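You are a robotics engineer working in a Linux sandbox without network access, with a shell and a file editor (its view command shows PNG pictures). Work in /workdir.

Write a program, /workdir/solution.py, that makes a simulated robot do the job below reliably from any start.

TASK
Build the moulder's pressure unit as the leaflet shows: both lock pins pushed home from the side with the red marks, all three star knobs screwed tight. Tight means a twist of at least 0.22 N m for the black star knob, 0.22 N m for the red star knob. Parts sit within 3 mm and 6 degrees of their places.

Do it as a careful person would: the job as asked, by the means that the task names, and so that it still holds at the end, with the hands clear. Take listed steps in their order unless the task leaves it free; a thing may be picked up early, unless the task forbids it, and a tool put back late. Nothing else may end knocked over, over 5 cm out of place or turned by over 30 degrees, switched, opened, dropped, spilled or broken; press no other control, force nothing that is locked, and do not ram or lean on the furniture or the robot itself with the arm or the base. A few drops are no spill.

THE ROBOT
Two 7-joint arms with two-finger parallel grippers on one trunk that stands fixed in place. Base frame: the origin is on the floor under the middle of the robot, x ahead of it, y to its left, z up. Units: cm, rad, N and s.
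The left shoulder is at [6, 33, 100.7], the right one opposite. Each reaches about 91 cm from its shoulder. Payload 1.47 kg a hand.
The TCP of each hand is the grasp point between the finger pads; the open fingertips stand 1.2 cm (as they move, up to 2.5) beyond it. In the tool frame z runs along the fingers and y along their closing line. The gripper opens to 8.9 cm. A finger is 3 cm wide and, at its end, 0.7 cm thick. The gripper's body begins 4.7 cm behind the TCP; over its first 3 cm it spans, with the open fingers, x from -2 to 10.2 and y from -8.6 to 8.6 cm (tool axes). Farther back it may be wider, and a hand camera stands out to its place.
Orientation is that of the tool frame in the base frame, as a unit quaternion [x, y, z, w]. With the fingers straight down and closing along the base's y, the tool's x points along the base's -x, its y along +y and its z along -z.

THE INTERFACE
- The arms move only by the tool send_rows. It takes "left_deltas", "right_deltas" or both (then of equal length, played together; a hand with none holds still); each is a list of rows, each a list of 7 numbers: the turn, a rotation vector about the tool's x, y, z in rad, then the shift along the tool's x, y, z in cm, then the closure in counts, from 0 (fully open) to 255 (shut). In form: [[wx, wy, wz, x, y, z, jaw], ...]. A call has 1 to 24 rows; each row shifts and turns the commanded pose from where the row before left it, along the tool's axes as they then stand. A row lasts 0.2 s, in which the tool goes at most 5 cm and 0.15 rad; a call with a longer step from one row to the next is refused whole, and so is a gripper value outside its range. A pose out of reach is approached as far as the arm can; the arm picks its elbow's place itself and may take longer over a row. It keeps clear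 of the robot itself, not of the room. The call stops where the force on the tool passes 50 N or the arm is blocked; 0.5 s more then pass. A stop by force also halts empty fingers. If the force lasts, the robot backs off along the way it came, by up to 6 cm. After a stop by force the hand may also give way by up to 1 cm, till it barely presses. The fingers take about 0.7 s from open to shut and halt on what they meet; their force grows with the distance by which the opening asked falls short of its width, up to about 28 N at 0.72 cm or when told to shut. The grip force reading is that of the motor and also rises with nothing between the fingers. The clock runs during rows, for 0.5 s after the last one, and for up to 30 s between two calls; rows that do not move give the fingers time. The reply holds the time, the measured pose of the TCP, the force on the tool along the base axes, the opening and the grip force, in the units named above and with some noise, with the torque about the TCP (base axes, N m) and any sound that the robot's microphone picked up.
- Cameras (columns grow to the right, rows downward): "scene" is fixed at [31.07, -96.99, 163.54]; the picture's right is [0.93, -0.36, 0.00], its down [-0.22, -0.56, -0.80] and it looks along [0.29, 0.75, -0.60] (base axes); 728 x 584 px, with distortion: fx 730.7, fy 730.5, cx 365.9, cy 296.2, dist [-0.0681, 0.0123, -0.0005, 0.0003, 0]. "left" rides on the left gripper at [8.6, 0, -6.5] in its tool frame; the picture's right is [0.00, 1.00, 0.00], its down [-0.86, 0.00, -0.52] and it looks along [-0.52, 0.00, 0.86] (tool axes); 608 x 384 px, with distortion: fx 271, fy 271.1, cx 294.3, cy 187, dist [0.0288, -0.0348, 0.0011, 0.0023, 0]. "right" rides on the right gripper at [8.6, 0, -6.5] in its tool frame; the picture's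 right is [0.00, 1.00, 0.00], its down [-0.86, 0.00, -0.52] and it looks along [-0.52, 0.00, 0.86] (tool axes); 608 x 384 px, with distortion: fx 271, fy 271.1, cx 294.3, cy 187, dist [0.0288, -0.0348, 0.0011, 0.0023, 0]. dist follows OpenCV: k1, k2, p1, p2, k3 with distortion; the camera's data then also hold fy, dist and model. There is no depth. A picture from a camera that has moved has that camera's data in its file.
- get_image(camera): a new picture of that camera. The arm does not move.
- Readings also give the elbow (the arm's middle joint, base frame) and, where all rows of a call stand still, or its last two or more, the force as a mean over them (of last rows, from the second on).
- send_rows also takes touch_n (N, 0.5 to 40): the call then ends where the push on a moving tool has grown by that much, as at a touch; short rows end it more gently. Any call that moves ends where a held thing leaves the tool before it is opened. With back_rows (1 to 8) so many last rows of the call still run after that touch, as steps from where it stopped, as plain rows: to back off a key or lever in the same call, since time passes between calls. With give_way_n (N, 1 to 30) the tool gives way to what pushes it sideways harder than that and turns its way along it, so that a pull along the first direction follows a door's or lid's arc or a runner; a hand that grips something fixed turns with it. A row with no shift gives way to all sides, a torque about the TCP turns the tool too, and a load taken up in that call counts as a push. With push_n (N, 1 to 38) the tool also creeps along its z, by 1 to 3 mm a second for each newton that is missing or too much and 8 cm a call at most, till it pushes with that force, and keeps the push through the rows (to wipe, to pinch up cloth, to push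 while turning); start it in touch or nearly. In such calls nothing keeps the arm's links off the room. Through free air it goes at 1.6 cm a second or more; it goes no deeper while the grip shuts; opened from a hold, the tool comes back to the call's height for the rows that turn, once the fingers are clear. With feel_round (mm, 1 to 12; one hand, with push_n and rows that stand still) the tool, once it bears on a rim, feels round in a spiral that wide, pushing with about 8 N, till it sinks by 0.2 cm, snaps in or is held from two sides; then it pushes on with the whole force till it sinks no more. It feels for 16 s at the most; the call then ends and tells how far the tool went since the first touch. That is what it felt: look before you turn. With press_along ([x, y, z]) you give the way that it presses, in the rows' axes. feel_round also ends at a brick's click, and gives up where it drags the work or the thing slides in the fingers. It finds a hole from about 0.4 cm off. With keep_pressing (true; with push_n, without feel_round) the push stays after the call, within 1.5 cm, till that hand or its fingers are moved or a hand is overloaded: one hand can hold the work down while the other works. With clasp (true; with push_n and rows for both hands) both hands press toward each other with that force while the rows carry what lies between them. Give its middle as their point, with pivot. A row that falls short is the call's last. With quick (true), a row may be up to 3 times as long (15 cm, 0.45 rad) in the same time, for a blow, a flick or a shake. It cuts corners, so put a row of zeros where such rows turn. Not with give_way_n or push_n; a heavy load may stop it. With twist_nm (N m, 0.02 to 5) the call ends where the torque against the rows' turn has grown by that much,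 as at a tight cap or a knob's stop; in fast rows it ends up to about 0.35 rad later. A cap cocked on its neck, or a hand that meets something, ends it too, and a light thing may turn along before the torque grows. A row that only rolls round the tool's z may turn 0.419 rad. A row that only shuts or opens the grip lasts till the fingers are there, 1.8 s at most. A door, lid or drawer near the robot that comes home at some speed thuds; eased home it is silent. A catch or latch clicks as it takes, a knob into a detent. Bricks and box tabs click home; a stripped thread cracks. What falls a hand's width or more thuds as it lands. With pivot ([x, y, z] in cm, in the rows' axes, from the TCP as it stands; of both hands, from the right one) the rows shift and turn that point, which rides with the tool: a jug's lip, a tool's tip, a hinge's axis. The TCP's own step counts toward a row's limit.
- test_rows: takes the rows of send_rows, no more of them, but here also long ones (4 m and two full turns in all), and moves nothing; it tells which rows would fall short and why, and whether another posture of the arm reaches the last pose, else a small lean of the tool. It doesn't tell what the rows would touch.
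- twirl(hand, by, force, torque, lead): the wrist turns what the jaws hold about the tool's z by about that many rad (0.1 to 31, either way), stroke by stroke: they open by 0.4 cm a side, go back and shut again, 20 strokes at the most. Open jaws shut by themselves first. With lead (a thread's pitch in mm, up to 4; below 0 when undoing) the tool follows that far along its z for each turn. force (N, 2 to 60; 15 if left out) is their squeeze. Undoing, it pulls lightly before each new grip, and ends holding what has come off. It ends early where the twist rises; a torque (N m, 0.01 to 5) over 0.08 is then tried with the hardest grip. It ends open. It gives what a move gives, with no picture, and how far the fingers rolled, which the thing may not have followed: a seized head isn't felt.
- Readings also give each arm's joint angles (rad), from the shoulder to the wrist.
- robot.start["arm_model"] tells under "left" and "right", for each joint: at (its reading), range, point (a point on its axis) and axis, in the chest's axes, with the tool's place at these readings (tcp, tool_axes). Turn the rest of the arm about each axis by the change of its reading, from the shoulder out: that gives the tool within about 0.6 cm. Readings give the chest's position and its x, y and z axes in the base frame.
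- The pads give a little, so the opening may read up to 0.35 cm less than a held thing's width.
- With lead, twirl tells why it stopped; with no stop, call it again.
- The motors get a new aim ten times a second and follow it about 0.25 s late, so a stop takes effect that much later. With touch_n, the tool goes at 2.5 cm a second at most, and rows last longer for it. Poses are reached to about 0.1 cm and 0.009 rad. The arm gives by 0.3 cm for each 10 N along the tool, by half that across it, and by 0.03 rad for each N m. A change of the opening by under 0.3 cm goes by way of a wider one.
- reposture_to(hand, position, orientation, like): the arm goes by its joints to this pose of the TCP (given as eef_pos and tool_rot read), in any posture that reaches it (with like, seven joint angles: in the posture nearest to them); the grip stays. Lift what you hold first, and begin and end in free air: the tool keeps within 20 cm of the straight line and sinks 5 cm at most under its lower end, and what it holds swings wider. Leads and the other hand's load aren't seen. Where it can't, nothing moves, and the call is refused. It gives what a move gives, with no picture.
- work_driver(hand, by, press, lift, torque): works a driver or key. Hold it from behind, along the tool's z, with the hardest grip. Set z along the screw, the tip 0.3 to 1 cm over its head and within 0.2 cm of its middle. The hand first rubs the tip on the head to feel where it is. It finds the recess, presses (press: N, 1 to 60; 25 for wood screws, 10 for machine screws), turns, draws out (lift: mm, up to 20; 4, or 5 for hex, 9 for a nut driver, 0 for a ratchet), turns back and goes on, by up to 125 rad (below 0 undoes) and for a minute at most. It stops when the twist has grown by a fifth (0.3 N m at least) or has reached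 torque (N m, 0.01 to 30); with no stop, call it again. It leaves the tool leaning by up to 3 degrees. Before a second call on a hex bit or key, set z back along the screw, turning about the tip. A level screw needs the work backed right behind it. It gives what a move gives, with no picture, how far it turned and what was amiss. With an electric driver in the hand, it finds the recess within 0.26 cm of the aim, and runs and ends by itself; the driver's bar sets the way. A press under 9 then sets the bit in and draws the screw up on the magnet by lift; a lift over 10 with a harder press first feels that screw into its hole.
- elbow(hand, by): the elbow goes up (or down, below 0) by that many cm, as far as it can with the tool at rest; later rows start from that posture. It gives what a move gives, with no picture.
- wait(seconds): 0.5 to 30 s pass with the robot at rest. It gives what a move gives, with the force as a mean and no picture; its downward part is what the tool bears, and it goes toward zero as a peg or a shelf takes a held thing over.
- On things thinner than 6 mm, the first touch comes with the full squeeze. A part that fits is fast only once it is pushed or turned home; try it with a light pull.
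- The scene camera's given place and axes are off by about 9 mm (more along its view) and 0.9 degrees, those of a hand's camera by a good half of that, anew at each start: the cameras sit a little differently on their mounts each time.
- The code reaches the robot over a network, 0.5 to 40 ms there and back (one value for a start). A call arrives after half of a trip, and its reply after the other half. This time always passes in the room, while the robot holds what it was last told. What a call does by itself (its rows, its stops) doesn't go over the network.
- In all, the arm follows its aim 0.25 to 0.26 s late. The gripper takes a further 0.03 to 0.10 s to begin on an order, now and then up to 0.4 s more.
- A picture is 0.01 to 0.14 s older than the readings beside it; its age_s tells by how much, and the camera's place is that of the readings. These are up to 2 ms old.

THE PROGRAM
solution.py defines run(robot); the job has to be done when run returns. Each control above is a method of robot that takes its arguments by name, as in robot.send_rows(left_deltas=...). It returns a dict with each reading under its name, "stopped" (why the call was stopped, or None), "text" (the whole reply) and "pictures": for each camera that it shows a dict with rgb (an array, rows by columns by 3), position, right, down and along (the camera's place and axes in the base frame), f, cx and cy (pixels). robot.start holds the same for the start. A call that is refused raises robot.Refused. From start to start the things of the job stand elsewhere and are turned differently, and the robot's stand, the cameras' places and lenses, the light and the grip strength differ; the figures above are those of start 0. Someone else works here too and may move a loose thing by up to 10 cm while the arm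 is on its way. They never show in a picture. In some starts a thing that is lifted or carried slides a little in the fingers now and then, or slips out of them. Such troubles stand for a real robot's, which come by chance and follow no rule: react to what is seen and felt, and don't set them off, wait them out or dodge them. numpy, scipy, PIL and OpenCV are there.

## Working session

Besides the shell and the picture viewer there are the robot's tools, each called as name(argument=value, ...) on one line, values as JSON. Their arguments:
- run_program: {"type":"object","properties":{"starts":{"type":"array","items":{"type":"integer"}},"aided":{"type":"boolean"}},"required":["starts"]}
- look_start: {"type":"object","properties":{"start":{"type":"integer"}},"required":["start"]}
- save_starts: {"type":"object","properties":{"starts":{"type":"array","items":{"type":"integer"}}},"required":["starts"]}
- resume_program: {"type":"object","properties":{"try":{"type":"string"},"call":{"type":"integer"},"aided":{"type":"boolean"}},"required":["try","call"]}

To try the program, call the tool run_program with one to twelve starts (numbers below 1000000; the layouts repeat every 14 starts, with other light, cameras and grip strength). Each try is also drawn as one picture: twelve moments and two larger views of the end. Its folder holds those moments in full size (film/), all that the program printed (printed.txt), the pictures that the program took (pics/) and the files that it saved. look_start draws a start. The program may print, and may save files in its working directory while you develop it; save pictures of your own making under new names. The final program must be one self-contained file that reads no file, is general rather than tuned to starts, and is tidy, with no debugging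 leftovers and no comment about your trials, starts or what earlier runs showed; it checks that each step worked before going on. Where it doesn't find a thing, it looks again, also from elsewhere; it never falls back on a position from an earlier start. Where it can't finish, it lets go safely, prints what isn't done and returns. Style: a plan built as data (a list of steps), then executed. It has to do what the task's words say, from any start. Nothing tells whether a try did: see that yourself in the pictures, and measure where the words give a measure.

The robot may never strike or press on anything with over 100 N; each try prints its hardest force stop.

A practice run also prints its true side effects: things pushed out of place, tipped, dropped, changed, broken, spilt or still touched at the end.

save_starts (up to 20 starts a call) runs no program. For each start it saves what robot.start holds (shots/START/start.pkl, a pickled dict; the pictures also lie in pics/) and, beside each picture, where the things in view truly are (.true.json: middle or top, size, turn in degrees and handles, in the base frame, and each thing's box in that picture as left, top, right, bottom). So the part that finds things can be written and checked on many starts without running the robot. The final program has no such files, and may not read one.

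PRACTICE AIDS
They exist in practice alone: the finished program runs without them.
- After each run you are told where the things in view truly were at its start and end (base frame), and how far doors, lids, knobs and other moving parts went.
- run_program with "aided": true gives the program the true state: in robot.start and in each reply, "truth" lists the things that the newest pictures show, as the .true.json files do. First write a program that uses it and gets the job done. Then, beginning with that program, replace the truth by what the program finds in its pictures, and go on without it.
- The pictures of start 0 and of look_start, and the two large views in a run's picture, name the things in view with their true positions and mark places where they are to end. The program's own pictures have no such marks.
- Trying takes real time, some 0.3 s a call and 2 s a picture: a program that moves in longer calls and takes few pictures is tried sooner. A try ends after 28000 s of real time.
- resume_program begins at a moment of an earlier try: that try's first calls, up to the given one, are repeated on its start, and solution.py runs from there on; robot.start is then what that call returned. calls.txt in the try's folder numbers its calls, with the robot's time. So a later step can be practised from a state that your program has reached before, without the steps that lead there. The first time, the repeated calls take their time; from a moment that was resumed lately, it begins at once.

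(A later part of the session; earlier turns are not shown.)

run_program(starts=[300,301,302,303,304,305,306,307,308,309,311,313], aided=true)

```text
start 300: the program ran to its end; ended at 1016 s after 677 calls; force stops 0; side effects: none; picture: runs/022_start300/film.png
truly, at the start (base frame, cm): moulder bed middle [65.8, 18.1, 77.0], turned -96.0 degrees; side guide middle [53.5, 25.8, 76.1], turned -2.0 degrees; bridge upright middle [59.5, -4.5, 80.2], turned -90.0 degrees; lock pin middle [60.9, -17.0, 76.3], turned -90.0 degrees; nylon washer middle [80.5, -5.5, 75.9], turned -90.0 degrees; side guide middle [58.3, 47.4, 76.1], turned -80.0 degrees; bridge upright middle [59.5, -11.0, 80.2], turned -90.0 degrees; lock pin middle [60.9, -22.0, 76.3], turned -90.0 degrees; nylon washer middle [80.5, -12.0, 75.9], turned -90.0 degrees; pressure plate middle [71.7, 40.6, 79.2], turned 90.0 degrees; gap sleeve middle [85.1, -27.3, 75.1], turned 104.0 degrees; bridge bar middle [81.5, 14.5, 76.5], turned -90.0 degrees; black star knob middle [54.2, -9.5, 76.3], turned -172.0 degrees; black star knob middle [51.8, -1.0, 75.7], turned 160.0 degrees; red star knob middle [73.7, -31.3, 75.3], turned 114.0 degrees; blue parts board middle [69.5, 14.5, 75.2], turned -90.0 degrees
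truly, at the end (base frame, cm): moulder bed middle [65.8, 18.1, 77.0], turned -96.0 degrees; side guide middle [66.6, 24.1, 77.4], turned 83.0 degrees; bridge upright middle [64.8, 8.2, 81.5], turned -98.0 degrees; lock pin middle [66.7, 28.1, 77.6], turned -97.0 degrees; nylon washer middle [67.0, 28.0, 85.0], turned -69.0 degrees; side guide middle [65.2, 12.2, 77.4], turned -97.0 degrees; lock pin middle [64.4, 8.3, 77.6], turned -97.0 degrees; nylon washer middle [64.7, 8.2, 85.0], turned -64.0 degrees; pressure plate middle [65.9, 18.1, 82.1], turned 82.0 degrees; bridge bar middle [65.8, 18.1, 84.3], turned -96.0 degrees; black star knob middle [64.8, 8.2, 86.6], turned 177.0 degrees; black star knob middle [67.0, 28.1, 86.6], turned 134.0 degrees; red star knob middle [65.9, 18.1, 86.1], turned 139.0 degrees

start 301: the program ran to its end; ended at 1173 s after 799 calls; force stops 0; side effects: none; picture: runs/022_start301/film.png
truly, at the start (base frame, cm): moulder bed middle [65.1, 3.5, 77.0], turned -90.0 degrees; side guide middle [75.3, 27.9, 76.1], turned -147.0 degrees; bridge upright middle [59.3, -15.6, 80.2], turned -90.0 degrees; lock pin middle [60.8, -28.1, 76.3], turned -90.0 degrees; nylon washer middle [80.3, -16.4, 75.9], turned -90.0 degrees; side guide middle [74.6, 50.6, 75.1], turned 55.0 degrees; bridge upright middle [59.4, -22.1, 80.2], turned -90.0 degrees; lock pin middle [60.9, -33.1, 76.3], turned -90.0 degrees; nylon washer middle [80.4, -22.9, 75.9], turned -90.0 degrees; pressure plate middle [56.7, 26.0, 79.2], turned 83.0 degrees; gap sleeve middle [69.2, -26.6, 76.1], turned 160.0 degrees; bridge bar middle [81.2, 3.6, 76.5], turned -90.0 degrees; black star knob middle [70.3, -15.5, 76.3], turned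 -90.0 degrees; black star knob middle [91.9, -18.5, 75.3], turned -146.0 degrees; red star knob middle [76.7, -32.9, 76.3], turned -129.0 degrees; blue parts board middle [69.2, 3.5, 75.2], turned -90.0 degrees
truly, at the end (base frame, cm): moulder bed middle [65.1, 3.5, 77.0], turned -90.0 degrees; side guide middle [65.2, 9.5, 77.4], turned -90.0 degrees; bridge upright middle [65.2, -6.5, 81.5], turned -91.0 degrees; lock pin middle [64.8, 13.5, 77.6], turned -90.0 degrees; nylon washer middle [65.2, -6.5, 85.0], turned -58.0 degrees; side guide middle [65.2, -2.5, 77.4], turned 90.0 degrees; bridge upright middle [65.1, 13.5, 81.5], turned -91.0 degrees; lock pin middle [64.9, -6.5, 77.6], turned -91.0 degrees; nylon washer middle [65.1, 13.4, 85.0], turned -54.0 degrees; pressure plate middle [65.2, 3.5, 82.1], turned 89.0 degrees; bridge bar middle [65.2, 3.5, 84.3], turned -89.0 degrees; black star knob middle [65.2, -6.5, 86.6], turned -49.0 degrees; black star knob middle [65.1, 13.5, 86.6], turned -174.0 degrees; red star knob middle [65.2, 3.5, 86.1], turned -126.0 degrees
screw on black star knob 2: the black star knob is not where it was

start 302: the program ran to its end; ended at 1081 s after 733 calls; force stops 0; side effects: none; picture: runs/022_start302/film.png
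truly, at the start (base frame, cm): moulder bed middle [65.1, 8.9, 77.0], turned -90.0 degrees; side guide middle [73.5, 46.6, 76.1], turned 153.0 degrees; bridge upright middle [59.1, -10.1, 80.2], turned -90.0 degrees; lock pin middle [60.4, -22.6, 76.3], turned -90.0 degrees; nylon washer middle [80.1, -11.2, 75.9], turned -90.0 degrees; side guide middle [60.6, 51.9, 75.8], turned 149.0 degrees; bridge upright middle [59.0, -16.6, 80.2], turned -90.0 degrees; lock pin middle [60.4, -27.6, 76.3], turned -90.0 degrees; nylon washer middle [80.0, -17.7, 75.9], turned -90.0 degrees; pressure plate middle [74.8, 30.7, 79.2], turned -104.0 degrees; gap sleeve middle [66.3, -22.6, 76.1], turned -159.0 degrees; bridge bar middle [81.2, 8.8, 76.5], turned -90.0 degrees; black star knob middle [71.9, -20.8, 76.3], turned 122.0 degrees; black star knob middle [67.3, -28.6, 76.3], turned 143.0 degrees; red star knob middle [81.1, -36.3, 75.3], turned -99.0 degrees; blue parts board middle [69.2, 8.8, 75.2], turned -90.0 degrees
truly, at the end (base frame, cm): moulder bed middle [64.9, 8.8, 77.0], turned -91.0 degrees; side guide middle [64.9, 2.8, 77.4], turned 89.0 degrees; bridge upright middle [65.1, 18.8, 81.5], turned -93.0 degrees; lock pin middle [64.5, -1.2, 77.6], turned -90.0 degrees; nylon washer middle [64.8, -1.2, 85.0], turned -61.0 degrees; side guide middle [65.0, 14.9, 77.4], turned 89.0 degrees; bridge upright middle [64.8, -1.2, 81.5], turned -92.0 degrees; lock pin middle [64.7, 18.8, 77.6], turned -91.0 degrees; nylon washer middle [65.1, 18.8, 85.0], turned -84.0 degrees; pressure plate middle [64.9, 8.8, 82.1], turned -92.0 degrees; bridge bar middle [64.9, 8.7, 84.3], turned -91.0 degrees; black star knob middle [64.8, -1.2, 86.6], turned 104.0 degrees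; black star knob middle [65.1, 18.8, 86.6], turned 178.0 degrees; red star knob middle [64.9, 8.8, 86.1], turned 139.0 degrees

start 303: the program ran to its end; ended at 657 s after 438 calls; force stops 0; side effects: none; picture: runs/022_start303/film.png
truly, at the start (base frame, cm): moulder bed middle [65.4, 9.5, 77.0], turned -90.0 degrees; side guide middle [67.3, 54.6, 75.1], turned 62.0 degrees; bridge upright middle [59.5, -9.5, 80.2], turned -90.0 degrees; lock pin middle [60.9, -22.0, 76.3], turned -90.0 degrees; nylon washer middle [80.5, -10.5, 75.9], turned -90.0 degrees; side guide middle [54.1, 32.2, 76.1], turned -175.0 degrees; bridge upright middle [59.5, -16.0, 80.2], turned -90.0 degrees; lock pin middle [60.9, -27.0, 76.3], turned -90.0 degrees; nylon washer middle [80.5, -17.0, 75.9], turned -90.0 degrees; pressure plate middle [63.5, 31.0, 79.2], turned -90.0 degrees; gap sleeve middle [75.7, -17.2, 76.1], turned 129.0 degrees; bridge bar middle [81.5, 9.5, 76.5], turned -90.0 degrees; black star knob middle [66.0, -14.9, 76.3], turned -153.0 degrees; black star knob middle [90.3, -29.2, 75.3], turned -163.0 degrees; red star knob middle [68.4, -7.7, 76.3], turned -59.0 degrees; blue parts board middle [69.5, 9.5, 75.2], turned -90.0 degrees
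truly, at the end (base frame, cm): moulder bed middle [65.4, 9.5, 77.0], turned -90.0 degrees; side guide middle [65.6, 3.6, 77.4], turned 90.0 degrees; bridge upright middle [65.5, 19.5, 81.5], turned -90.0 degrees; lock pin middle [65.2, -0.5, 77.6], turned -90.0 degrees; nylon washer middle [80.5, -10.5, 75.9], turned -90.0 degrees; side guide middle [65.5, 15.5, 77.4], turned 90.0 degrees; bridge upright middle [65.5, -0.5, 81.5], turned -90.0 degrees; lock pin middle [65.2, 19.6, 77.6], turned -90.0 degrees; nylon washer middle [68.6, -1.8, 76.5], turned -62.0 degrees; pressure plate middle [65.5, 9.5, 82.1], turned -90.0 degrees; bridge bar middle [65.6, 9.4, 84.3], turned -90.0 degrees; black star knob middle [66.0, -14.9, 76.3], turned -153.0 degrees; black star knob middle [90.3, -29.2, 75.3], turned -163.0 degrees; red star knob middle [68.4, -7.7, 76.3], turned -59.0 degrees
put on side guide 2: the left hand met something on its way
The side guide has left the fingers.
put on washer 1: the washer slipped from the fingers
The washer has left the fingers.
put on washer 1: there is no way to take the washer
put on washer 1: there is no way to take the washer
put on washer 1: there is no way to take the washer
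put on washer 1: there is no way to take the washer
Not done put on washer 1

start 304: the program ran to its end; ended at 1083 s after 727 calls; force stops 0; side effects: none; picture: runs/022_start304/film.png
truly, at the start (base frame, cm): moulder bed middle [70.4, 10.9, 77.0], turned -91.0 degrees; side guide middle [54.5, 35.6, 76.1], turned 171.0 degrees; bridge upright middle [59.5, -4.5, 80.2], turned -90.0 degrees; lock pin middle [60.9, -17.0, 76.3], turned -90.0 degrees; nylon washer middle [80.5, -5.5, 75.9], turned -90.0 degrees; side guide middle [59.2, 54.7, 76.1], turned 30.0 degrees; bridge upright middle [59.5, -11.0, 80.2], turned -90.0 degrees; lock pin middle [60.9, -22.0, 76.3], turned -90.0 degrees; nylon washer middle [80.5, -12.0, 75.9], turned -90.0 degrees; pressure plate middle [68.7, 32.5, 79.2], turned 103.0 degrees; gap sleeve middle [84.7, -0.2, 76.1], turned 106.0 degrees; bridge bar middle [81.5, 14.5, 76.5], turned -90.0 degrees; black star knob middle [53.1, -24.8, 76.3], turned 114.0 degrees; black star knob middle [56.5, 7.1, 76.3], turned -44.0 degrees; red star knob middle [72.5, -26.7, 75.7], turned 70.0 degrees; blue parts board middle [69.5, 14.5, 75.2], turned -90.0 degrees
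truly, at the end (base frame, cm): moulder bed middle [70.5, 10.9, 77.0], turned -91.0 degrees; side guide middle [70.4, 4.9, 77.4], turned 88.0 degrees; bridge upright middle [70.8, 20.9, 81.5], turned -93.0 degrees; lock pin middle [70.4, 20.9, 77.6], turned -92.0 degrees; side guide middle [70.7, 16.9, 77.4], turned 88.0 degrees; bridge upright middle [70.3, 0.9, 81.5], turned -93.0 degrees; lock pin middle [69.9, 0.9, 77.6], turned -89.0 degrees; nylon washer middle [70.8, 20.9, 85.0], turned -90.0 degrees; pressure plate middle [70.6, 10.9, 82.1], turned 87.0 degrees; bridge bar middle [70.6, 10.9, 84.3], turned -91.0 degrees; black star knob middle [70.3, 0.9, 86.6], turned -10.0 degrees; black star knob middle [70.8, 20.9, 86.6], turned -16.0 degrees; red star knob middle [70.6, 10.9, 86.1], turned 152.0 degrees
screw on black star knob 1: the left arm did not get through: stopped (left hand): the held thing left the tool; the commanded pose is now the measured one
The black star knob has left the fingers.

start 305: the program ran to its end; ended at 1068 s after 731 calls; force stops 0; side effects: none; picture: runs/022_start305/film.png
truly, at the start (base frame, cm): moulder bed middle [64.6, 8.6, 77.0], turned -179.0 degrees; side guide middle [64.1, 50.3, 76.0], turned 12.0 degrees; bridge upright middle [59.5, -9.5, 80.2], turned -90.0 degrees; lock pin middle [60.9, -22.0, 76.3], turned -90.0 degrees; nylon washer middle [80.5, -10.5, 75.9], turned -90.0 degrees; side guide middle [79.9, 32.9, 76.1], turned -180.0 degrees; bridge upright middle [59.5, -16.0, 80.2], turned -90.0 degrees; lock pin middle [60.9, -27.0, 76.3], turned -90.0 degrees; nylon washer middle [80.5, -17.0, 75.9], turned -90.0 degrees; pressure plate middle [60.1, 31.1,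 79.2], turned 75.0 degrees; gap sleeve middle [54.5, -9.9, 76.1], turned 10.0 degrees; bridge bar middle [81.5, 9.5, 76.5], turned -90.0 degrees; black star knob middle [70.5, -9.5, 76.3], turned -90.0 degrees; black star knob middle [73.3, -20.3, 76.3], turned 171.0 degrees; red star knob middle [59.6, -36.1, 75.3], turned 102.0 degrees; blue parts board middle [69.5, 9.5, 75.2], turned -90.0 degrees
truly, at the end (base frame, cm): moulder bed middle [64.6, 8.6, 77.0], turned -179.0 degrees; side guide middle [58.6, 8.4, 77.4], turned 180.0 degrees; bridge upright middle [74.6, 8.6, 81.5], turned -1.0 degrees; lock pin middle [54.6, 8.8, 77.6], turned 180.0 degrees; nylon washer middle [74.7, 8.6, 85.0], turned -56.0 degrees; side guide middle [70.6, 8.6, 77.4], turned 180.0 degrees; bridge upright middle [54.6, 8.4, 81.5], turned -1.0 degrees; lock pin middle [74.6, 9.0, 77.6], turned -179.0 degrees; nylon washer middle [54.7, 8.4, 85.0], turned -105.0 degrees; pressure plate middle [64.6, 8.6, 82.1], turned -1.0 degrees; gap sleeve middle [64.6, 8.6, 82.7], turned 8.0 degrees; bridge bar middle [64.7, 8.5, 84.3], turned 1.0 degrees; black star knob middle [74.6, 8.6, 86.6], turned -96.0 degrees; black star knob middle [54.6, 8.4, 86.6], turned -169.0 degrees; red star knob middle [64.6, 8.6, 86.1], turned 92.0 degrees
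screw on black star knob 2: the fingers missed the black star knob

start 306: the program ran to its end; ended at 1032 s after 687 calls; force stops 0; side effects: none; picture: runs/022_start306/film.png
truly, at the start (base frame, cm): moulder bed middle [69.7, 9.8, 77.0], turned -91.0 degrees; side guide middle [73.5, 31.2, 76.1], turned 179.0 degrees; bridge upright middle [59.5, -9.5, 80.2], turned -90.0 degrees; lock pin middle [60.9, -22.0, 76.3], turned -90.0 degrees; nylon washer middle [80.5, -10.5, 75.9], turned -90.0 degrees; side guide middle [60.6, 57.2, 75.1], turned 163.0 degrees; bridge upright middle [59.5, -16.0, 80.2], turned -90.0 degrees; lock pin middle [60.9, -27.0, 76.3], turned -90.0 degrees; nylon washer middle [80.5, -17.0, 75.9], turned -90.0 degrees; pressure plate middle [62.7, 34.8, 79.2], turned 6.0 degrees; gap sleeve middle [57.4, -33.4, 75.1], turned 49.0 degrees; bridge bar middle [81.5, 9.5, 76.5], turned -90.0 degrees; black star knob middle [77.1, -36.7, 75.3], turned -19.0 degrees; black star knob middle [75.5, -17.0, 76.3], turned -176.0 degrees; red star knob middle [91.2, -28.4, 75.3], turned -71.0 degrees; blue parts board middle [69.5, 9.5, 75.2], turned -90.0 degrees
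truly, at the end (base frame, cm): moulder bed middle [69.5, 9.9, 77.0], turned -91.0 degrees; side guide middle [69.6, 15.9, 77.4], turned -92.0 degrees; bridge upright middle [69.8, 19.8, 81.6], turned -93.0 degrees; lock pin middle [68.9, -0.1, 77.6], turned -90.0 degrees; nylon washer middle [69.8, 19.8, 85.0], turned -62.0 degrees; side guide middle [69.4, 3.8, 77.4], turned 88.0 degrees; bridge upright middle [69.3, -0.1, 81.6], turned -93.0 degrees; lock pin middle [69.4, 19.8, 77.6], turned -92.0 degrees; nylon washer middle [69.3, -0.1, 85.0], turned -65.0 degrees; pressure plate middle [69.5, 9.8, 82.1], turned -93.0 degrees; bridge bar middle [69.5, 9.8, 84.3], turned -91.0 degrees; black star knob middle [69.3, -0.1, 86.6], turned -12.0 degrees; black star knob middle [69.8, 19.8, 86.6], turned -156.0 degrees; red star knob middle [69.5, 9.8, 86.1], turned -74.0 degrees
lay in the pressure plate: the left arm did not get through: stopped (left hand): the held thing left the tool; the commanded pose is now the measured one
The pressure plate has left the fingers.

start 307: the program ran to its end; ended at 1079 s after 738 calls; force stops 0; side effects: none; picture: runs/022_start307/film.png
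truly, at the start (base frame, cm): moulder bed middle [65.4, 4.5, 77.0], turned -90.0 degrees; side guide middle [66.5, 36.5, 76.1], turned -90.0 degrees; bridge upright middle [59.5, -14.5, 80.2], turned -90.0 degrees; lock pin middle [60.9, -27.0, 76.3], turned -90.0 degrees; nylon washer middle [80.5, -15.5, 75.9], turned -90.0 degrees; side guide middle [67.9, 45.7, 75.9], turned -57.0 degrees; bridge upright middle [59.5, -21.0, 80.2], turned -90.0 degrees; lock pin middle [60.9, -32.0, 76.3], turned -90.0 degrees; nylon washer middle [80.5, -22.0, 75.9], turned -90.0 degrees; pressure plate middle [60.3, 28.2, 79.2], turned -179.0 degrees; gap sleeve middle [87.8, -33.5, 75.1], turned 94.0 degrees; bridge bar middle [81.5, 4.5, 76.5], turned -90.0 degrees; black star knob middle [54.0, 13.7, 76.3], turned 163.0 degrees; black star knob middle [65.9, -41.3, 75.3], turned -120.0 degrees; red star knob middle [73.8, -27.2, 76.3], turned 75.0 degrees
truly, at the end (base frame, cm): moulder bed middle [65.4, 4.5, 77.0], turned -90.0 degrees; side guide middle [65.5, 10.6, 77.4], turned -90.0 degrees; bridge upright middle [65.5, -5.5, 81.5], turned -92.0 degrees; lock pin middle [65.2, 14.5, 77.6], turned -92.0 degrees; nylon washer middle [65.5, -5.5, 85.0], turned -62.0 degrees; side guide middle [65.6, -1.5, 77.4], turned -91.0 degrees; bridge upright middle [65.5, 14.5, 81.5], turned -92.0 degrees; lock pin middle [65.1, -5.5, 77.6], turned -91.0 degrees; nylon washer middle [65.5, 14.5, 85.0], turned -44.0 degrees; pressure plate middle [65.6, 4.5, 82.1], turned 89.0 degrees; bridge bar middle [65.6, 4.5, 84.3], turned -90.0 degrees; black star knob middle [65.5, -5.5, 86.6], turned 131.0 degrees; black star knob middle [65.5, 14.5, 86.6], turned -103.0 degrees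; red star knob middle [65.6, 4.5, 86.1], turned 52.0 degrees

start 308: the program ran to its end; ended at 977 s after 674 calls; force stops 0; side effects: none; picture: runs/022_start308/film.png
truly, at the start (base frame, cm): moulder bed middle [66.0, 7.4, 77.0], turned 83.0 degrees; side guide middle [76.3, 39.7, 76.1], turned -119.0 degrees; bridge upright middle [59.5, -9.5, 80.2], turned -90.0 degrees; lock pin middle [60.9, -22.0, 76.3], turned -90.0 degrees; nylon washer middle [80.5, -10.5, 75.9], turned -90.0 degrees; side guide middle [62.2, 49.3, 76.1], turned 162.0 degrees; bridge upright middle [59.5, -16.0, 80.2], turned -90.0 degrees; lock pin middle [60.9, -27.0, 76.3], turned -90.0 degrees; nylon washer middle [80.5, -17.0, 75.9], turned -90.0 degrees; pressure plate middle [60.8, 29.7, 79.2], turned 174.0 degrees; gap sleeve middle [54.9, -19.1, 76.1], turned -53.0 degrees; bridge bar middle [81.5, 9.5, 76.5], turned -90.0 degrees; black star knob middle [74.7, -14.8, 76.3], turned 132.0 degrees; black star knob middle [75.1, -36.8, 75.3], turned -119.0 degrees; red star knob middle [91.2, -28.1, 75.3], turned -123.0 degrees; blue parts board middle [69.5, 9.5, 75.2], turned -90.0 degrees
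truly, at the end (base frame, cm): moulder bed middle [65.8, 7.4, 77.0], turned 83.0 degrees; side guide middle [66.5, 13.3, 77.4], turned -98.0 degrees; bridge upright middle [64.5, -2.6, 81.5], turned -98.0 degrees; lock pin middle [67.3, 17.2, 77.6], turned 81.0 degrees; nylon washer middle [66.9, 17.3, 85.0], turned -92.0 degrees; side guide middle [65.0, 1.4, 77.4], turned 83.0 degrees; bridge upright middle [67.0, 17.3, 81.5], turned -99.0 degrees; lock pin middle [64.9, -2.6, 77.6], turned 85.0 degrees; nylon washer middle [64.5, -2.6, 85.0], turned -67.0 degrees; pressure plate middle [65.8, 7.4, 82.1], turned 82.0 degrees; gap sleeve middle [65.8, 7.4, 82.7], turned -33.0 degrees; bridge bar middle [65.7, 7.3, 84.3], turned -97.0 degrees; black star knob middle [64.5, -2.6, 86.6], turned 107.0 degrees; black star knob middle [67.0, 17.3, 86.6], turned -91.0 degrees; red star knob middle [65.8, 7.4, 86.1], turned -121.0 degrees

start 309: the program ran to its end; ended at 1023 s after 699 calls; force stops 0; side effects: none; picture: runs/022_start309/film.png
truly, at the start (base frame, cm): moulder bed middle [65.4, 4.5, 77.0], turned -90.0 degrees; side guide middle [76.9, 24.7, 76.1], turned 10.0 degrees; bridge upright middle [59.5, -14.5, 80.2], turned -90.0 degrees; lock pin middle [60.9, -27.0, 76.3], turned -90.0 degrees; nylon washer middle [80.5, -15.5, 75.9], turned -90.0 degrees; side guide middle [63.3, 51.4, 75.1], turned -119.0 degrees; bridge upright middle [59.5, -21.0, 80.2], turned -90.0 degrees; lock pin middle [60.9, -32.0, 76.3], turned -90.0 degrees; nylon washer middle [80.5, -22.0, 75.9], turned -90.0 degrees; pressure plate middle [63.5, 26.0, 79.2], turned -90.0 degrees; gap sleeve middle [83.4, -28.9, 76.1], turned -44.0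 degrees; bridge bar middle [81.5, 4.5, 76.5], turned -90.0 degrees; black star knob middle [59.5, -40.3, 75.3], turned 138.0 degrees; black star knob middle [75.1, -28.9, 76.3], turned 120.0 degrees; red star knob middle [74.0, -15.7, 76.3], turned 90.0 degrees
truly, at the end (base frame, cm): moulder bed middle [65.2, 4.6, 77.0], turned -90.0 degrees; side guide middle [65.4, 10.6, 77.4], turned 89.0 degrees; bridge upright middle [65.2, -5.4, 81.5], turned -92.0 degrees; lock pin middle [64.9, -5.5, 77.6], turned -91.0 degrees; nylon washer middle [65.2, -5.5, 85.0], turned -64.0 degrees; side guide middle [65.3, -1.4, 77.4], turned -91.0 degrees; bridge upright middle [65.3, 14.6, 81.5], turned -92.0 degrees; lock pin middle [65.0, 14.6, 77.6], turned -90.0 degrees; nylon washer middle [65.3, 14.5, 85.0], turned -63.0 degrees; pressure plate middle [65.3, 4.6, 82.1], turned -92.0 degrees; bridge bar middle [65.3, 4.5, 84.3], turned -90.0 degrees; black star knob middle [65.2, -5.4, 86.6], turned 140.0 degrees; black star knob middle [65.3, 14.6, 86.6], turned 173.0 degrees; red star knob middle [65.3, 4.6, 86.1], turned 78.0 degrees

start 311: the program ran to its end; ended at 1246 s after 843 calls; force stops 0; side effects: none; picture: runs/022_start311/film.png
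truly, at the start (base frame, cm): moulder bed middle [66.5, 7.3, 77.0], turned -180.0 degrees; side guide middle [66.5, 36.5, 76.1], turned -90.0 degrees; bridge upright middle [59.5, -14.5, 80.2], turned -90.0 degrees; lock pin middle [60.9, -27.0, 76.3], turned -90.0 degrees; nylon washer middle [80.5, -15.5, 75.9], turned -90.0 degrees; side guide middle [59.7, 47.5, 75.8], turned -173.0 degrees; bridge upright middle [59.5, -21.0, 80.2], turned -90.0 degrees; lock pin middle [60.9, -32.0, 76.3], turned -90.0 degrees; nylon washer middle [80.5, -22.0, 75.9], turned -90.0 degrees; pressure plate middle [68.2, 26.3, 79.2], turned 17.0 degrees; gap sleeve middle [50.9, -29.0, 74.9], turned -92.0 degrees; bridge bar middle [81.5, 4.5, 76.5], turned -90.0 degrees; black star knob middle [68.9, -6.9, 76.3], turned 131.0 degrees; black star knob middle [60.1, -6.8, 76.3], turned -4.0 degrees; red star knob middle [72.7, -20.1, 76.3], turned -85.0 degrees
truly, at the end (base frame, cm): moulder bed middle [66.5, 7.3, 77.0], turned -180.0 degrees; side guide middle [60.5, 7.2, 77.4], turned 179.0 degrees; bridge upright middle [56.5, 7.2, 81.5], turned -1.0 degrees; lock pin middle [56.6, 7.6, 77.6], turned 178.0 degrees; nylon washer middle [56.5, 7.2, 85.0], turned -104.0 degrees; side guide middle [72.5, 7.2, 77.4], turned 0.0 degrees; bridge upright middle [76.5, 7.2, 81.5], turned -2.0 degrees; lock pin middle [76.6, 7.6, 77.6], turned -180.0 degrees; nylon washer middle [76.5, 7.2, 85.0], turned -17.0 degrees; pressure plate middle [66.5, 7.3, 82.1], turned -1.0 degrees; gap sleeve middle [66.6, 7.3, 82.7], turned -12.0 degrees; bridge bar middle [66.5, 7.2, 84.3], turned 1.0 degrees; black star knob middle [76.5, 7.2, 86.6], turned 116.0 degrees; black star knob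 middle [56.5, 7.2, 86.6], turned -26.0 degrees; red star knob middle [66.5, 7.3, 86.1], turned -104.0 degrees
put on side guide 2: the fingers missed the side guide
put on washer 1: the fingers missed the washer

start 313: the program ran to its end; ended at 1141 s after 772 calls; force stops 0; side effects: none; picture: runs/022_start313/film.png
truly, at the start (base frame, cm): moulder bed middle [65.5, 13.7, 77.0], turned 7.0 degrees; side guide middle [63.5, 59.4, 75.1], turned -47.0 degrees; bridge upright middle [59.5, -9.5, 80.2], turned -90.0 degrees; lock pin middle [60.9, -22.0, 76.3], turned -90.0 degrees; nylon washer middle [80.5, -10.5, 75.9], turned -90.0 degrees; side guide middle [78.2, 35.7, 76.1], turned 166.0 degrees; bridge upright middle [59.5, -16.0, 80.2], turned -90.0 degrees; lock pin middle [60.9, -27.0, 76.3], turned -90.0 degrees; nylon washer middle [80.5, -17.0, 75.9], turned -90.0 degrees; pressure plate middle [60.4, 36.8, 79.2], turned -175.0 degrees; gap sleeve middle [75.8, -14.9, 76.1], turned 38.0 degrees; bridge bar middle [81.5, 9.5, 76.5], turned -90.0 degrees; black star knob middle [73.6, -24.0, 76.3], turned -81.0 degrees; black star knob middle [57.2, -34.4, 75.3], turned -8.0 degrees; red star knob middle [64.0, -34.9, 75.3], turned -82.0 degrees; blue parts board middle [69.5, 9.5, 75.2], turned -90.0 degrees
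truly, at the end (base frame, cm): moulder bed middle [65.5, 13.7, 77.0], turned 7.0 degrees; side guide middle [71.5, 14.6, 77.4], turned -174.0 degrees; bridge upright middle [55.6, 12.6, 81.5], turned 6.0 degrees; lock pin middle [75.5, 14.6, 77.6], turned 8.0 degrees; nylon washer middle [55.7, 12.6, 85.0], turned -54.0 degrees; side guide middle [59.5, 13.1, 77.4], turned 7.0 degrees; bridge upright middle [75.4, 15.1, 81.5], turned 6.0 degrees; lock pin middle [55.7, 12.2, 77.6], turned 8.0 degrees; nylon washer middle [75.5, 15.1, 85.0], turned 146.0 degrees; pressure plate middle [65.5, 13.8, 82.1], turned -174.0 degrees; gap sleeve middle [65.6, 13.9, 82.7], turned 60.0 degrees; bridge bar middle [65.6, 13.8, 84.3], turned -173.0 degrees; black star knob middle [75.4, 15.1, 86.6], turned -85.0 degrees; black star knob middle [55.6, 12.6, 86.6], turned -3.0 degrees; red star knob middle [65.5, 13.8, 86.1], turned -81.0 degrees
put on washer 1: the washer slipped from the fingers
The washer has left the fingers.
```

```bash
cd /workdir; sed -n '/== 11 put on washer 1/,$p' runs/022_start303/log.txt | cut -c1-200 | head -50; echo ....; sed -n '/== 11 put on washer 1/,/== 12/p' runs/022_start313/log.txt | cut -c1-200 | head -40; echo ....; sed -n '/== 7 put on side guide 2/,/== 8/p' runs/022_start303/log.txt | cut -c1-200 | head -30
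```

```text
[403 596s] == 11 put on washer 1 real 1455
[403 596s]  pick washer right 0.6 at [ 80.49 -17.01  75.67] (20,0 h6) (20,0 h16)
[409 606s]   search washer #67 0.96 (array([ 80.49, -17.  ,  75.7 ]), 'err[-0.01 -0.    0.05] t0/0')
[412 610s]    shut 2.52 before [-0.09  0.04  0.01] after [ 0.23  0.04 -0.3  -0.06  0.03  0.02] F [-0.1 -0.2 -0.1]
[412 610s]   picked 2.52
[415 615s]    swing 7 cm 0.9 s
[416 616s]    swing 9 cm 0.9 s
[417 617s]    swing 11 cm 0.9 s
[420 620s] !! put on washer 1: the washer slipped from the fingers
[421 621s]    SOUND  [[1.0, 0.0, 0.0], [0.0, 1.0, 0.0], [0.0, 0.0, 1.0]] heard: thud
[421 621s] !! The washer has left the fingers.
[431 634s]   search washer #71 0.78 (array([68.5 , -1.82, 76.3 ]), 'err[-0.05 -0.01  0.04] t11/0')
[431 634s] !! put on washer 1: there is no way to take the washer
[432 640s] !! put on washer 1: there is no way to take the washer
[433 644s] !! put on washer 1: there is no way to take the washer
[434 649s] !! put on washer 1: there is no way to take the washer
[434 649s] !! Not done put on washer 1
[437 657s] end real 1574
....
[384 570s] == 11 put on washer 1 real 1388
[384 570s]  pick washer right 1.7 at [ 80.51 -16.98  75.68] (40,0 h18) (40,0 h2)
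[390 578s]   search washer #69 0.98 (array([ 80.5 , -16.99,  75.75]), 'err[-0.    0.01  0.1 ] t0/0')
[393 583s]    shut 2.6 before [ 0.03 -0.   -0.09] after [-0.18  0.15 -0.08  0.12  0.01 -0.14] F [-0.6  0.5  1.5]
[393 583s]   picked 2.6
[396 587s]    swing 8 cm 1.7 s
[397 588s]    swing 8 cm 1.0 s
[398 590s]    swing 10 cm 1.1 s
[399 590s]    swing 13 cm 1.0 s
[404 595s]   unit #71 0.83 moved [0.13 0.11 0.01 0.02] err[ 0.13  0.14 -0.06] t0/0 y0.3
[404 595s]   held #71 0.61 d[ 0.03 -0.01  0.02] r[-0. -0. -0.] err[0.02 0.02 0.1 ] t0/0 open 2.58
[405 597s]    stop: stopped in row 4 (right hand): the held thing left the tool; the commanded pose is now the measured one
[405 597s]    touch 4 short [-0.07  0.11  1.63] F [ 0.2 -0.3 -0.7]
[406 599s] !! put on washer 1: the washer slipped from the fingers
[407 600s] !! The washer has left the fingers.
[420 619s]   search washer #74 0.63 (array([75.26, 16.12, 86.  ]), 'err[-0.08 -0.02 -0.01] t69/69')
[420 619s]  pick washer left 3.4 at [75.26 16.12 86.  ] (-8,15 h52) (60,0 h22)
[425 627s]   search washer #75 0.79 (array([75.36, 16.22, 86.18]), 'err[0.01 0.08 0.21] t60/69')
[425 627s]   replan 4.43
[425 627s]  pick washer left 2.8 at [75.36 16.22 86.18] (1,14 h52) (60,0 h22)
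[428 630s]   search washer #76 0.73 (array([75.3 , 16.14, 86.11]), 'err[-0.06 -0.01  0.15] t56/69')
[431 635s]    shut 2.59 before [ 0.05  0.03 -0.05] after [-0.11  0.24 -0.15  0.05  0.03 -0.03] F [ 0.1  0.1 -0.2]
[431 635s]   picked 2.59
[434 640s]    swing 4 cm 2.5 s
[439 644s]   unit #78 0.87 moved [-0.01 -0.   -0.03 -0.01] err[-0.04  0.08 -0.07] t0/0 y0.1
[439 644s]   held #78 0.68 d[0.01 0.01 0.04] r[-0.  -0.1 -0.1] err[-0.06 -0.03  0.06] t0/13 open 2.59
[441 648s]   press_in True off [-0.    0.04 -0.06] F [-0.6 -0.1 -0.2] M [ 0.04 -0.03 -0.02]
[445 652s]   unit #79 0.81 moved [ 0.11  0.04  0.   -0.01] err[-0.01  0.08 -0.08] t0/0 y0.2
[445 652s]   placed #79 0.79 d[-0.01  0.04  0.01] r[-0.  0.  0.] err[-0.01 -0.02 -0.01] t0/0
[445 652s] == 12 put on washer 2 real 1556
....
[218 319s] == 7 put on side guide 2 real 796
[218 319s]  pick side guide left 1.0 at [54.09 32.2  74.96] (20,0 h-88) (20,0 h17)
[223 325s]   search side guide #41 0.97 (array([54.1 , 32.21, 75.05]), 'err[-0.    0.02  0.04] t0/0 y0.3')
[226 330s]    shut 1.61 before [ 0.   -0.16 -0.03] after [-0.22  0.29 -0.16  0.01 -0.16 -0.03] F [-0.5 -0.1  1.5]
[226 330s]   picked 1.61
[229 334s]    swing 13 cm 1.7 s
[230 335s]    swing 10 cm 1.5 s
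[231 337s]    SOUND  [[1.0, 0.0, 0.0], [0.0, 1.0, 0.0], [0.0, 0.0, 1.0]] heard: thud
[231 337s]    swing 10 cm 1.6 s
[232 338s]    stop: stopped in row 3 (left hand): the held thing left the tool; the commanded pose is now the measured one
[232 338s]    touch 6 short [0.03 0.09 4.76] F [0.  0.  0.2]
[232 338s] !! put on side guide 2: the left hand met something on its way
[233 340s] !! The side guide has left the fingers.
[244 354s]   search side guide #44 0.87 (array([65.9 , 15.01, 77.33]), 'err[0.1  0.02 0.05] t89/90 y-0.1')
[244 354s]  pick side guide right 6.3 at [65.9  15.01 77.33] (-30,-1 h140) (60,0 h-10)
[250 368s]   search side guide #45 0.93 (array([65.89, 15.02, 77.27]), 'err[ 0.08  0.03 -0.01] t89/90 y-9.4')
[253 373s]    shut 2.18 before [ 0.03 -0.01 -0.06] after [ 0.24  0.22  0.18  0.04 -0.02 -0.05] F [-0.2 -0.4  0.6]
[253 373s]   picked 2.18
[256 378s]    swing 10 cm 1.8 s
[257 380s]    swing 9 cm 1.7 s
[258 381s]    swing 10 cm 1.7 s
[259 383s]    swing 11 cm 2.0 s
[260 384s]    swing 12 cm 1.1 s
[266 393s]   held #47 0.91 d[-0.03  0.03 -0.01] r[-0.5 -0.1 -0.4] err[-0.02 -0.05 -0.03] t91/91 y0.6 open 2.18
[268 397s]    touch 4 short [ 0.03 -0.01  0.38] F [ 0.7 -0.3 -0.3]
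[268 397s]   press_in True off [ 0.03 -0.01 -0.02] F [ 0.7 -0.3 -0.3] M [-0.03  0.   -0.02]
[270 399s]  pick side guide right 3.8 at [ 69.55 -23.6   81.48] (70,0 h83) (-20,0 h-95)
[276 417s]   search side guide #48 0.78 (array([ 69.51, -23.44,  81.4 ]), 'err[-0.01  0.15 -0.11] t91/90 y2.2')
[279 422s]    shut 1.61 before [-0.01  0.07 -0.02] after [-0.26  0.01 -0.01  0.    0.08 -0.02] F [-0.5 -0.4 -0.2]
[279 422s]   picked 1.61
```

```bash
cd /workdir; cat tmp/t42.py; cat tmp/rp.py; cat tmp/show.py; grep -h "stop:\|SOUND\|Traceback" runs/022_*/log.txt | grep -v "twist\|torque" | cut -c1-170 | sort | uniq -c | sort -rn | head
```

```text
# planner on dropped parts
exec(open('/workdir/tmp/drop.py').read().split("if __name__=='__main__':\n    out")[0])
D=pickle.load(open('/workdir/tmp/drops.pkl','rb'))
def gd(c): return f"{c.arm.side[0]}{c.cost:.1f}w{c.grips.width}g{c.grips.gap}"
def case(key):
    A,S,seat=stage(*key[:2]); part=S.loose(seat.kind)[0]; part.local=part.kind.righted(D[key][None])[0]
    for other in S.loose(seat.kind)[1:]: other.parent=S.board; other.local=inverse(S.board.local)@other.local
    return A,S,seat,part
def where(S,part):
    T=inverse(S.one(BED).local)@part.local; return f"bed{apply(T,part.kind.shape.middle).round(1)} x{part.local[0,3]:.0f} t{angle_between(T[:3,2],Z):.0f}"
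def trial(key):
    A,S,seat,part=case(key); P=Planner(S); AR=list(A.values()); o=where(S,part)+' '
    for k in range(6):
        if part.local[2,3]<70: return None,o
        try: leg=P.next_leg(AR,[part],seat)
        except Trouble as t: return False,o+'NONE'
        c=leg.carry; o+=gd(c)
        if leg.stop is seat: return True,o
        if leg.stop is None:
            if c.grips.width<0.2:
                t0=part.local@c.grip; part.local=settle(S,part,part.local,pusher=(finger_shape(0),[t0,c.goal]),secs=.7)
            else: part.local=settle(S,part,moved(c.goal@inverse(c.grip),.2*Z),secs=.7)
            part.local=part.kind.righted(part.local[None])[0]; o+=f' SHOVE {where(S,part)} '
        else: part.local=S.board.local@leg.stop.home; o+=f' via t{angle_between(part.local[:3,2],Z):.0f} '
    return False,o+'LOOP'
if __name__=='__main__':
  steps,seeds=eval(sys.argv[1]),eval(sys.argv[2])
  for upto in steps:
    res=[]; t00=time.time()
    for key in [k for k in D if k[1]==upto and k[2] in seeds]:
        t0=time.time(); ok,o=trial(key); res.append((ok,'via' in o,'SHOVE' in o))
        if ok is False or len(sys.argv)>3: print('   ',key,o,'%.0fs'%(time.time()-t0),flush=True)
    print(PLAN[upto].name,'ok',sum(r[0] is True for r in res),'fail',sum(r[0] is False for r in res),'via',sum(r[1] for r in res),'shove',sum(r[2] for r in res),'%.0fs'%(time.time()-t00),flush=True)
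import os,sys
exec(open('/workdir/tmp/dev.py').read())
KINDS={k.name:k for k in NAMES.values()}
src=open('/workdir/tmp/devwrap.py').read()
exec(src[src.index('def restore'):src.index('def wrap')])
def pics(run):
    out=[]
    with open(f'/workdir/runs/{run}/pics.pkl','rb') as f:
        while True:
            try: out.append(pickle.load(f))
            except EOFError: return out
def at(p,state=None):
    """job as it was when picture p was taken, and the view"""
    j=Job(FakeRobot()); link=j.arms[0].link; link.readings.update(p['readings']); restore(j,state or p['state'])
    return j,view_of(j,p)
def view_of(j,p):
    q=dict(p); q['rgb']=cv2.imdecode(p['rgb'],1); arm=[a for a in j.arms if a.side==p['cam']][0]
    keep=dict(arm.link.readings); arm.link.readings.update(p['readings']); v=View(q,arm); v.p=q; arm.link.readings.update(keep); return v
exec(open('/workdir/tmp/rp.py').read())
P=pics(sys.argv[1]); ims=[]
for n in sys.argv[2:]:
    raw=n.endswith('r'); nxt=n.endswith('n'); n=int(n.rstrip('rn')); j,v=at(P[n],P[n+1]['state'] if nxt else None)
    im=cv2.resize(np.clip(v.image,0,255).astype(np.uint8)[...,::-1],None,fx=1.5,fy=1.5,interpolation=cv2.INTER_CUBIC); s=1.5
    if not raw:
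      for b in j.scene.bodies:
        for u in v.edges(b,j.scene.bodies)[1]: cv2.circle(im,tuple(np.round(((u+.5)*s-.5)*16).astype(int)),12,(0,255,255),-1,cv2.LINE_AA,4)
    cv2.putText(im,f'#{n}',(5,20),0,0.7,(255,255,255),2); ims.append(im)
sheet(ims,min(2,len(ims)))
      1 [740 1099s]    stop: stopped in row 6 (left hand): the held thing left the tool; the commanded pose is now the measured one
      1 [652 982s]    stop: stopped in row 6 (left hand): the held thing left the tool; the commanded pose is now the measured one
      1 [434 626s]    stop: stopped in row 1 (left hand): the held thing left the tool; the commanded pose is now the measured one
      1 [432 624s]    stop: stopped (left hand): the held thing left the tool; the commanded pose is now the measured one
      1 [421 621s]    SOUND  [[1.0, 0.0, 0.0], [0.0, 1.0, 0.0], [0.0, 0.0, 1.0]] heard: thud
      1 [405 597s]    stop: stopped in row 4 (right hand): the held thing left the tool; the commanded pose is now the measured one
      1 [259 389s]    stop: stopped (left hand): the held thing left the tool; the commanded pose is now the measured one
      1 [232 338s]    stop: stopped in row 3 (left hand): the held thing left the tool; the commanded pose is now the measured one
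      1 [231 337s]    SOUND  [[1.0, 0.0, 0.0], [0.0, 1.0, 0.0], [0.0, 0.0, 1.0]] heard: thud
```

```bash
cd /workdir; export OMP_NUM_THREADS=1 OPENBLAS_NUM_THREADS=1; grep -B4 -A5 "740 1099s\] \|652 982s\] " runs/022_*/log.txt | grep -B4 -A5 "stop:" | cut -c12-210; python tmp/show.py 022_start303 69r 71r
```

```text
art300/log.txt-[605 902s]   press_in True off [ 0.15  0.03 -0.06] F [ 0.9 -0.8  0.3] M [0.14 0.01 0.02]
art300/log.txt-[609 905s]   unit #81 0.73 moved [ 0.11 -0.02 -0.03 -0.  ] err[ 0.11  0.01 -0.02] t0/0 y-0.3
art300/log.txt-[609 905s]   placed #81 0.83 d[-0.03  0.11  0.03] r[-0.1  0.   0. ] err[ 0.    0.03 -0.  ] t0/0
art300/log.txt-[613 913s]   unit #82 0.61 moved [ 0.03 -0.01  0.02  0.02] err[0.13 0.02 0.  ] t0/0 y-0.3
art300/log.txt:[652 982s]    stop: stopped in row 6 (left hand): the held thing left the tool; the commanded pose is now the measured one
art300/log.txt-[655 985s]   run_down left (0,0 h149) calls 40
art300/log.txt-[657 988s]    shut 4.24 before [ 0.08 -0.03 -0.07] after [-0.02  0.25 -0.31  0.03 -0.02  0.78] F [ 0.4 -0.2 -0.7]
art300/log.txt-[664 997s]   tighten True [-0.04  0.04  0.14  0.34]
art300/log.txt-[667 999s]   unit #83 0.63 moved [-0.06  0.02 -0.01  0.02] err[ 0.12 -0.    0.02] t0/0 y-0.4
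art300/log.txt-[667 999s]   placed #83 0.75 d[0.02 0.02 0.02] r[ 0.2  0.3 -0. ] err[-0.01  0.05  0.08] t0/0

art313/log.txt-[693 1018s]   press_in True off [-0.02 -0.09 -0.06] F [-0.6  0.3  0.3] M [ 0.04  0.06 -0.01]
art313/log.txt-[697 1021s]   unit #101 0.79 moved [ 0.02  0.   -0.01 -0.  ] err[ 0.    0.1  -0.07] t0/0 y0.2
art313/log.txt-[697 1021s]   placed #101 0.83 d[-0.01 -0.03  0.02] r[ 0.6 -0.2 -0. ] err[-0.04  0.07  0.02] t1/0
art313/log.txt-[701 1029s]   unit #102 0.69 moved [-0.12  0.02  0.    0.02] err[ 0.03  0.1  -0.05] t0/0 y0.1
art313/log.txt:[740 1099s]    stop: stopped in row 6 (left hand): the held thing left the tool; the commanded pose is now the measured one
art313/log.txt-[743 1103s]   run_down left (0,0 h149) calls 40
art313/log.txt-[745 1105s]    shut 4.18 before [-0.05 -0.02  0.01] after [ 0.05  0.1  -0.22 -0.03  0.01  0.73] F [ 3.9 -1.1 -0.6]
art313/log.txt-[760 1122s]   tighten True [0.   0.15 0.11 0.01 0.21 0.3  0.13 0.34]
art313/log.txt-[763 1124s]   unit #103 0.64 moved [-0.02  0.02  0.    0.  ] err[ 0.04  0.11 -0.05] t0/0 y0.1
art313/log.txt-[763 1124s]   placed #103 0.88 d[ 0.03  0.01 -0.01] r[ 0.9  0.1 -0. ] err[0.   0.05 0.07] t1/0
```

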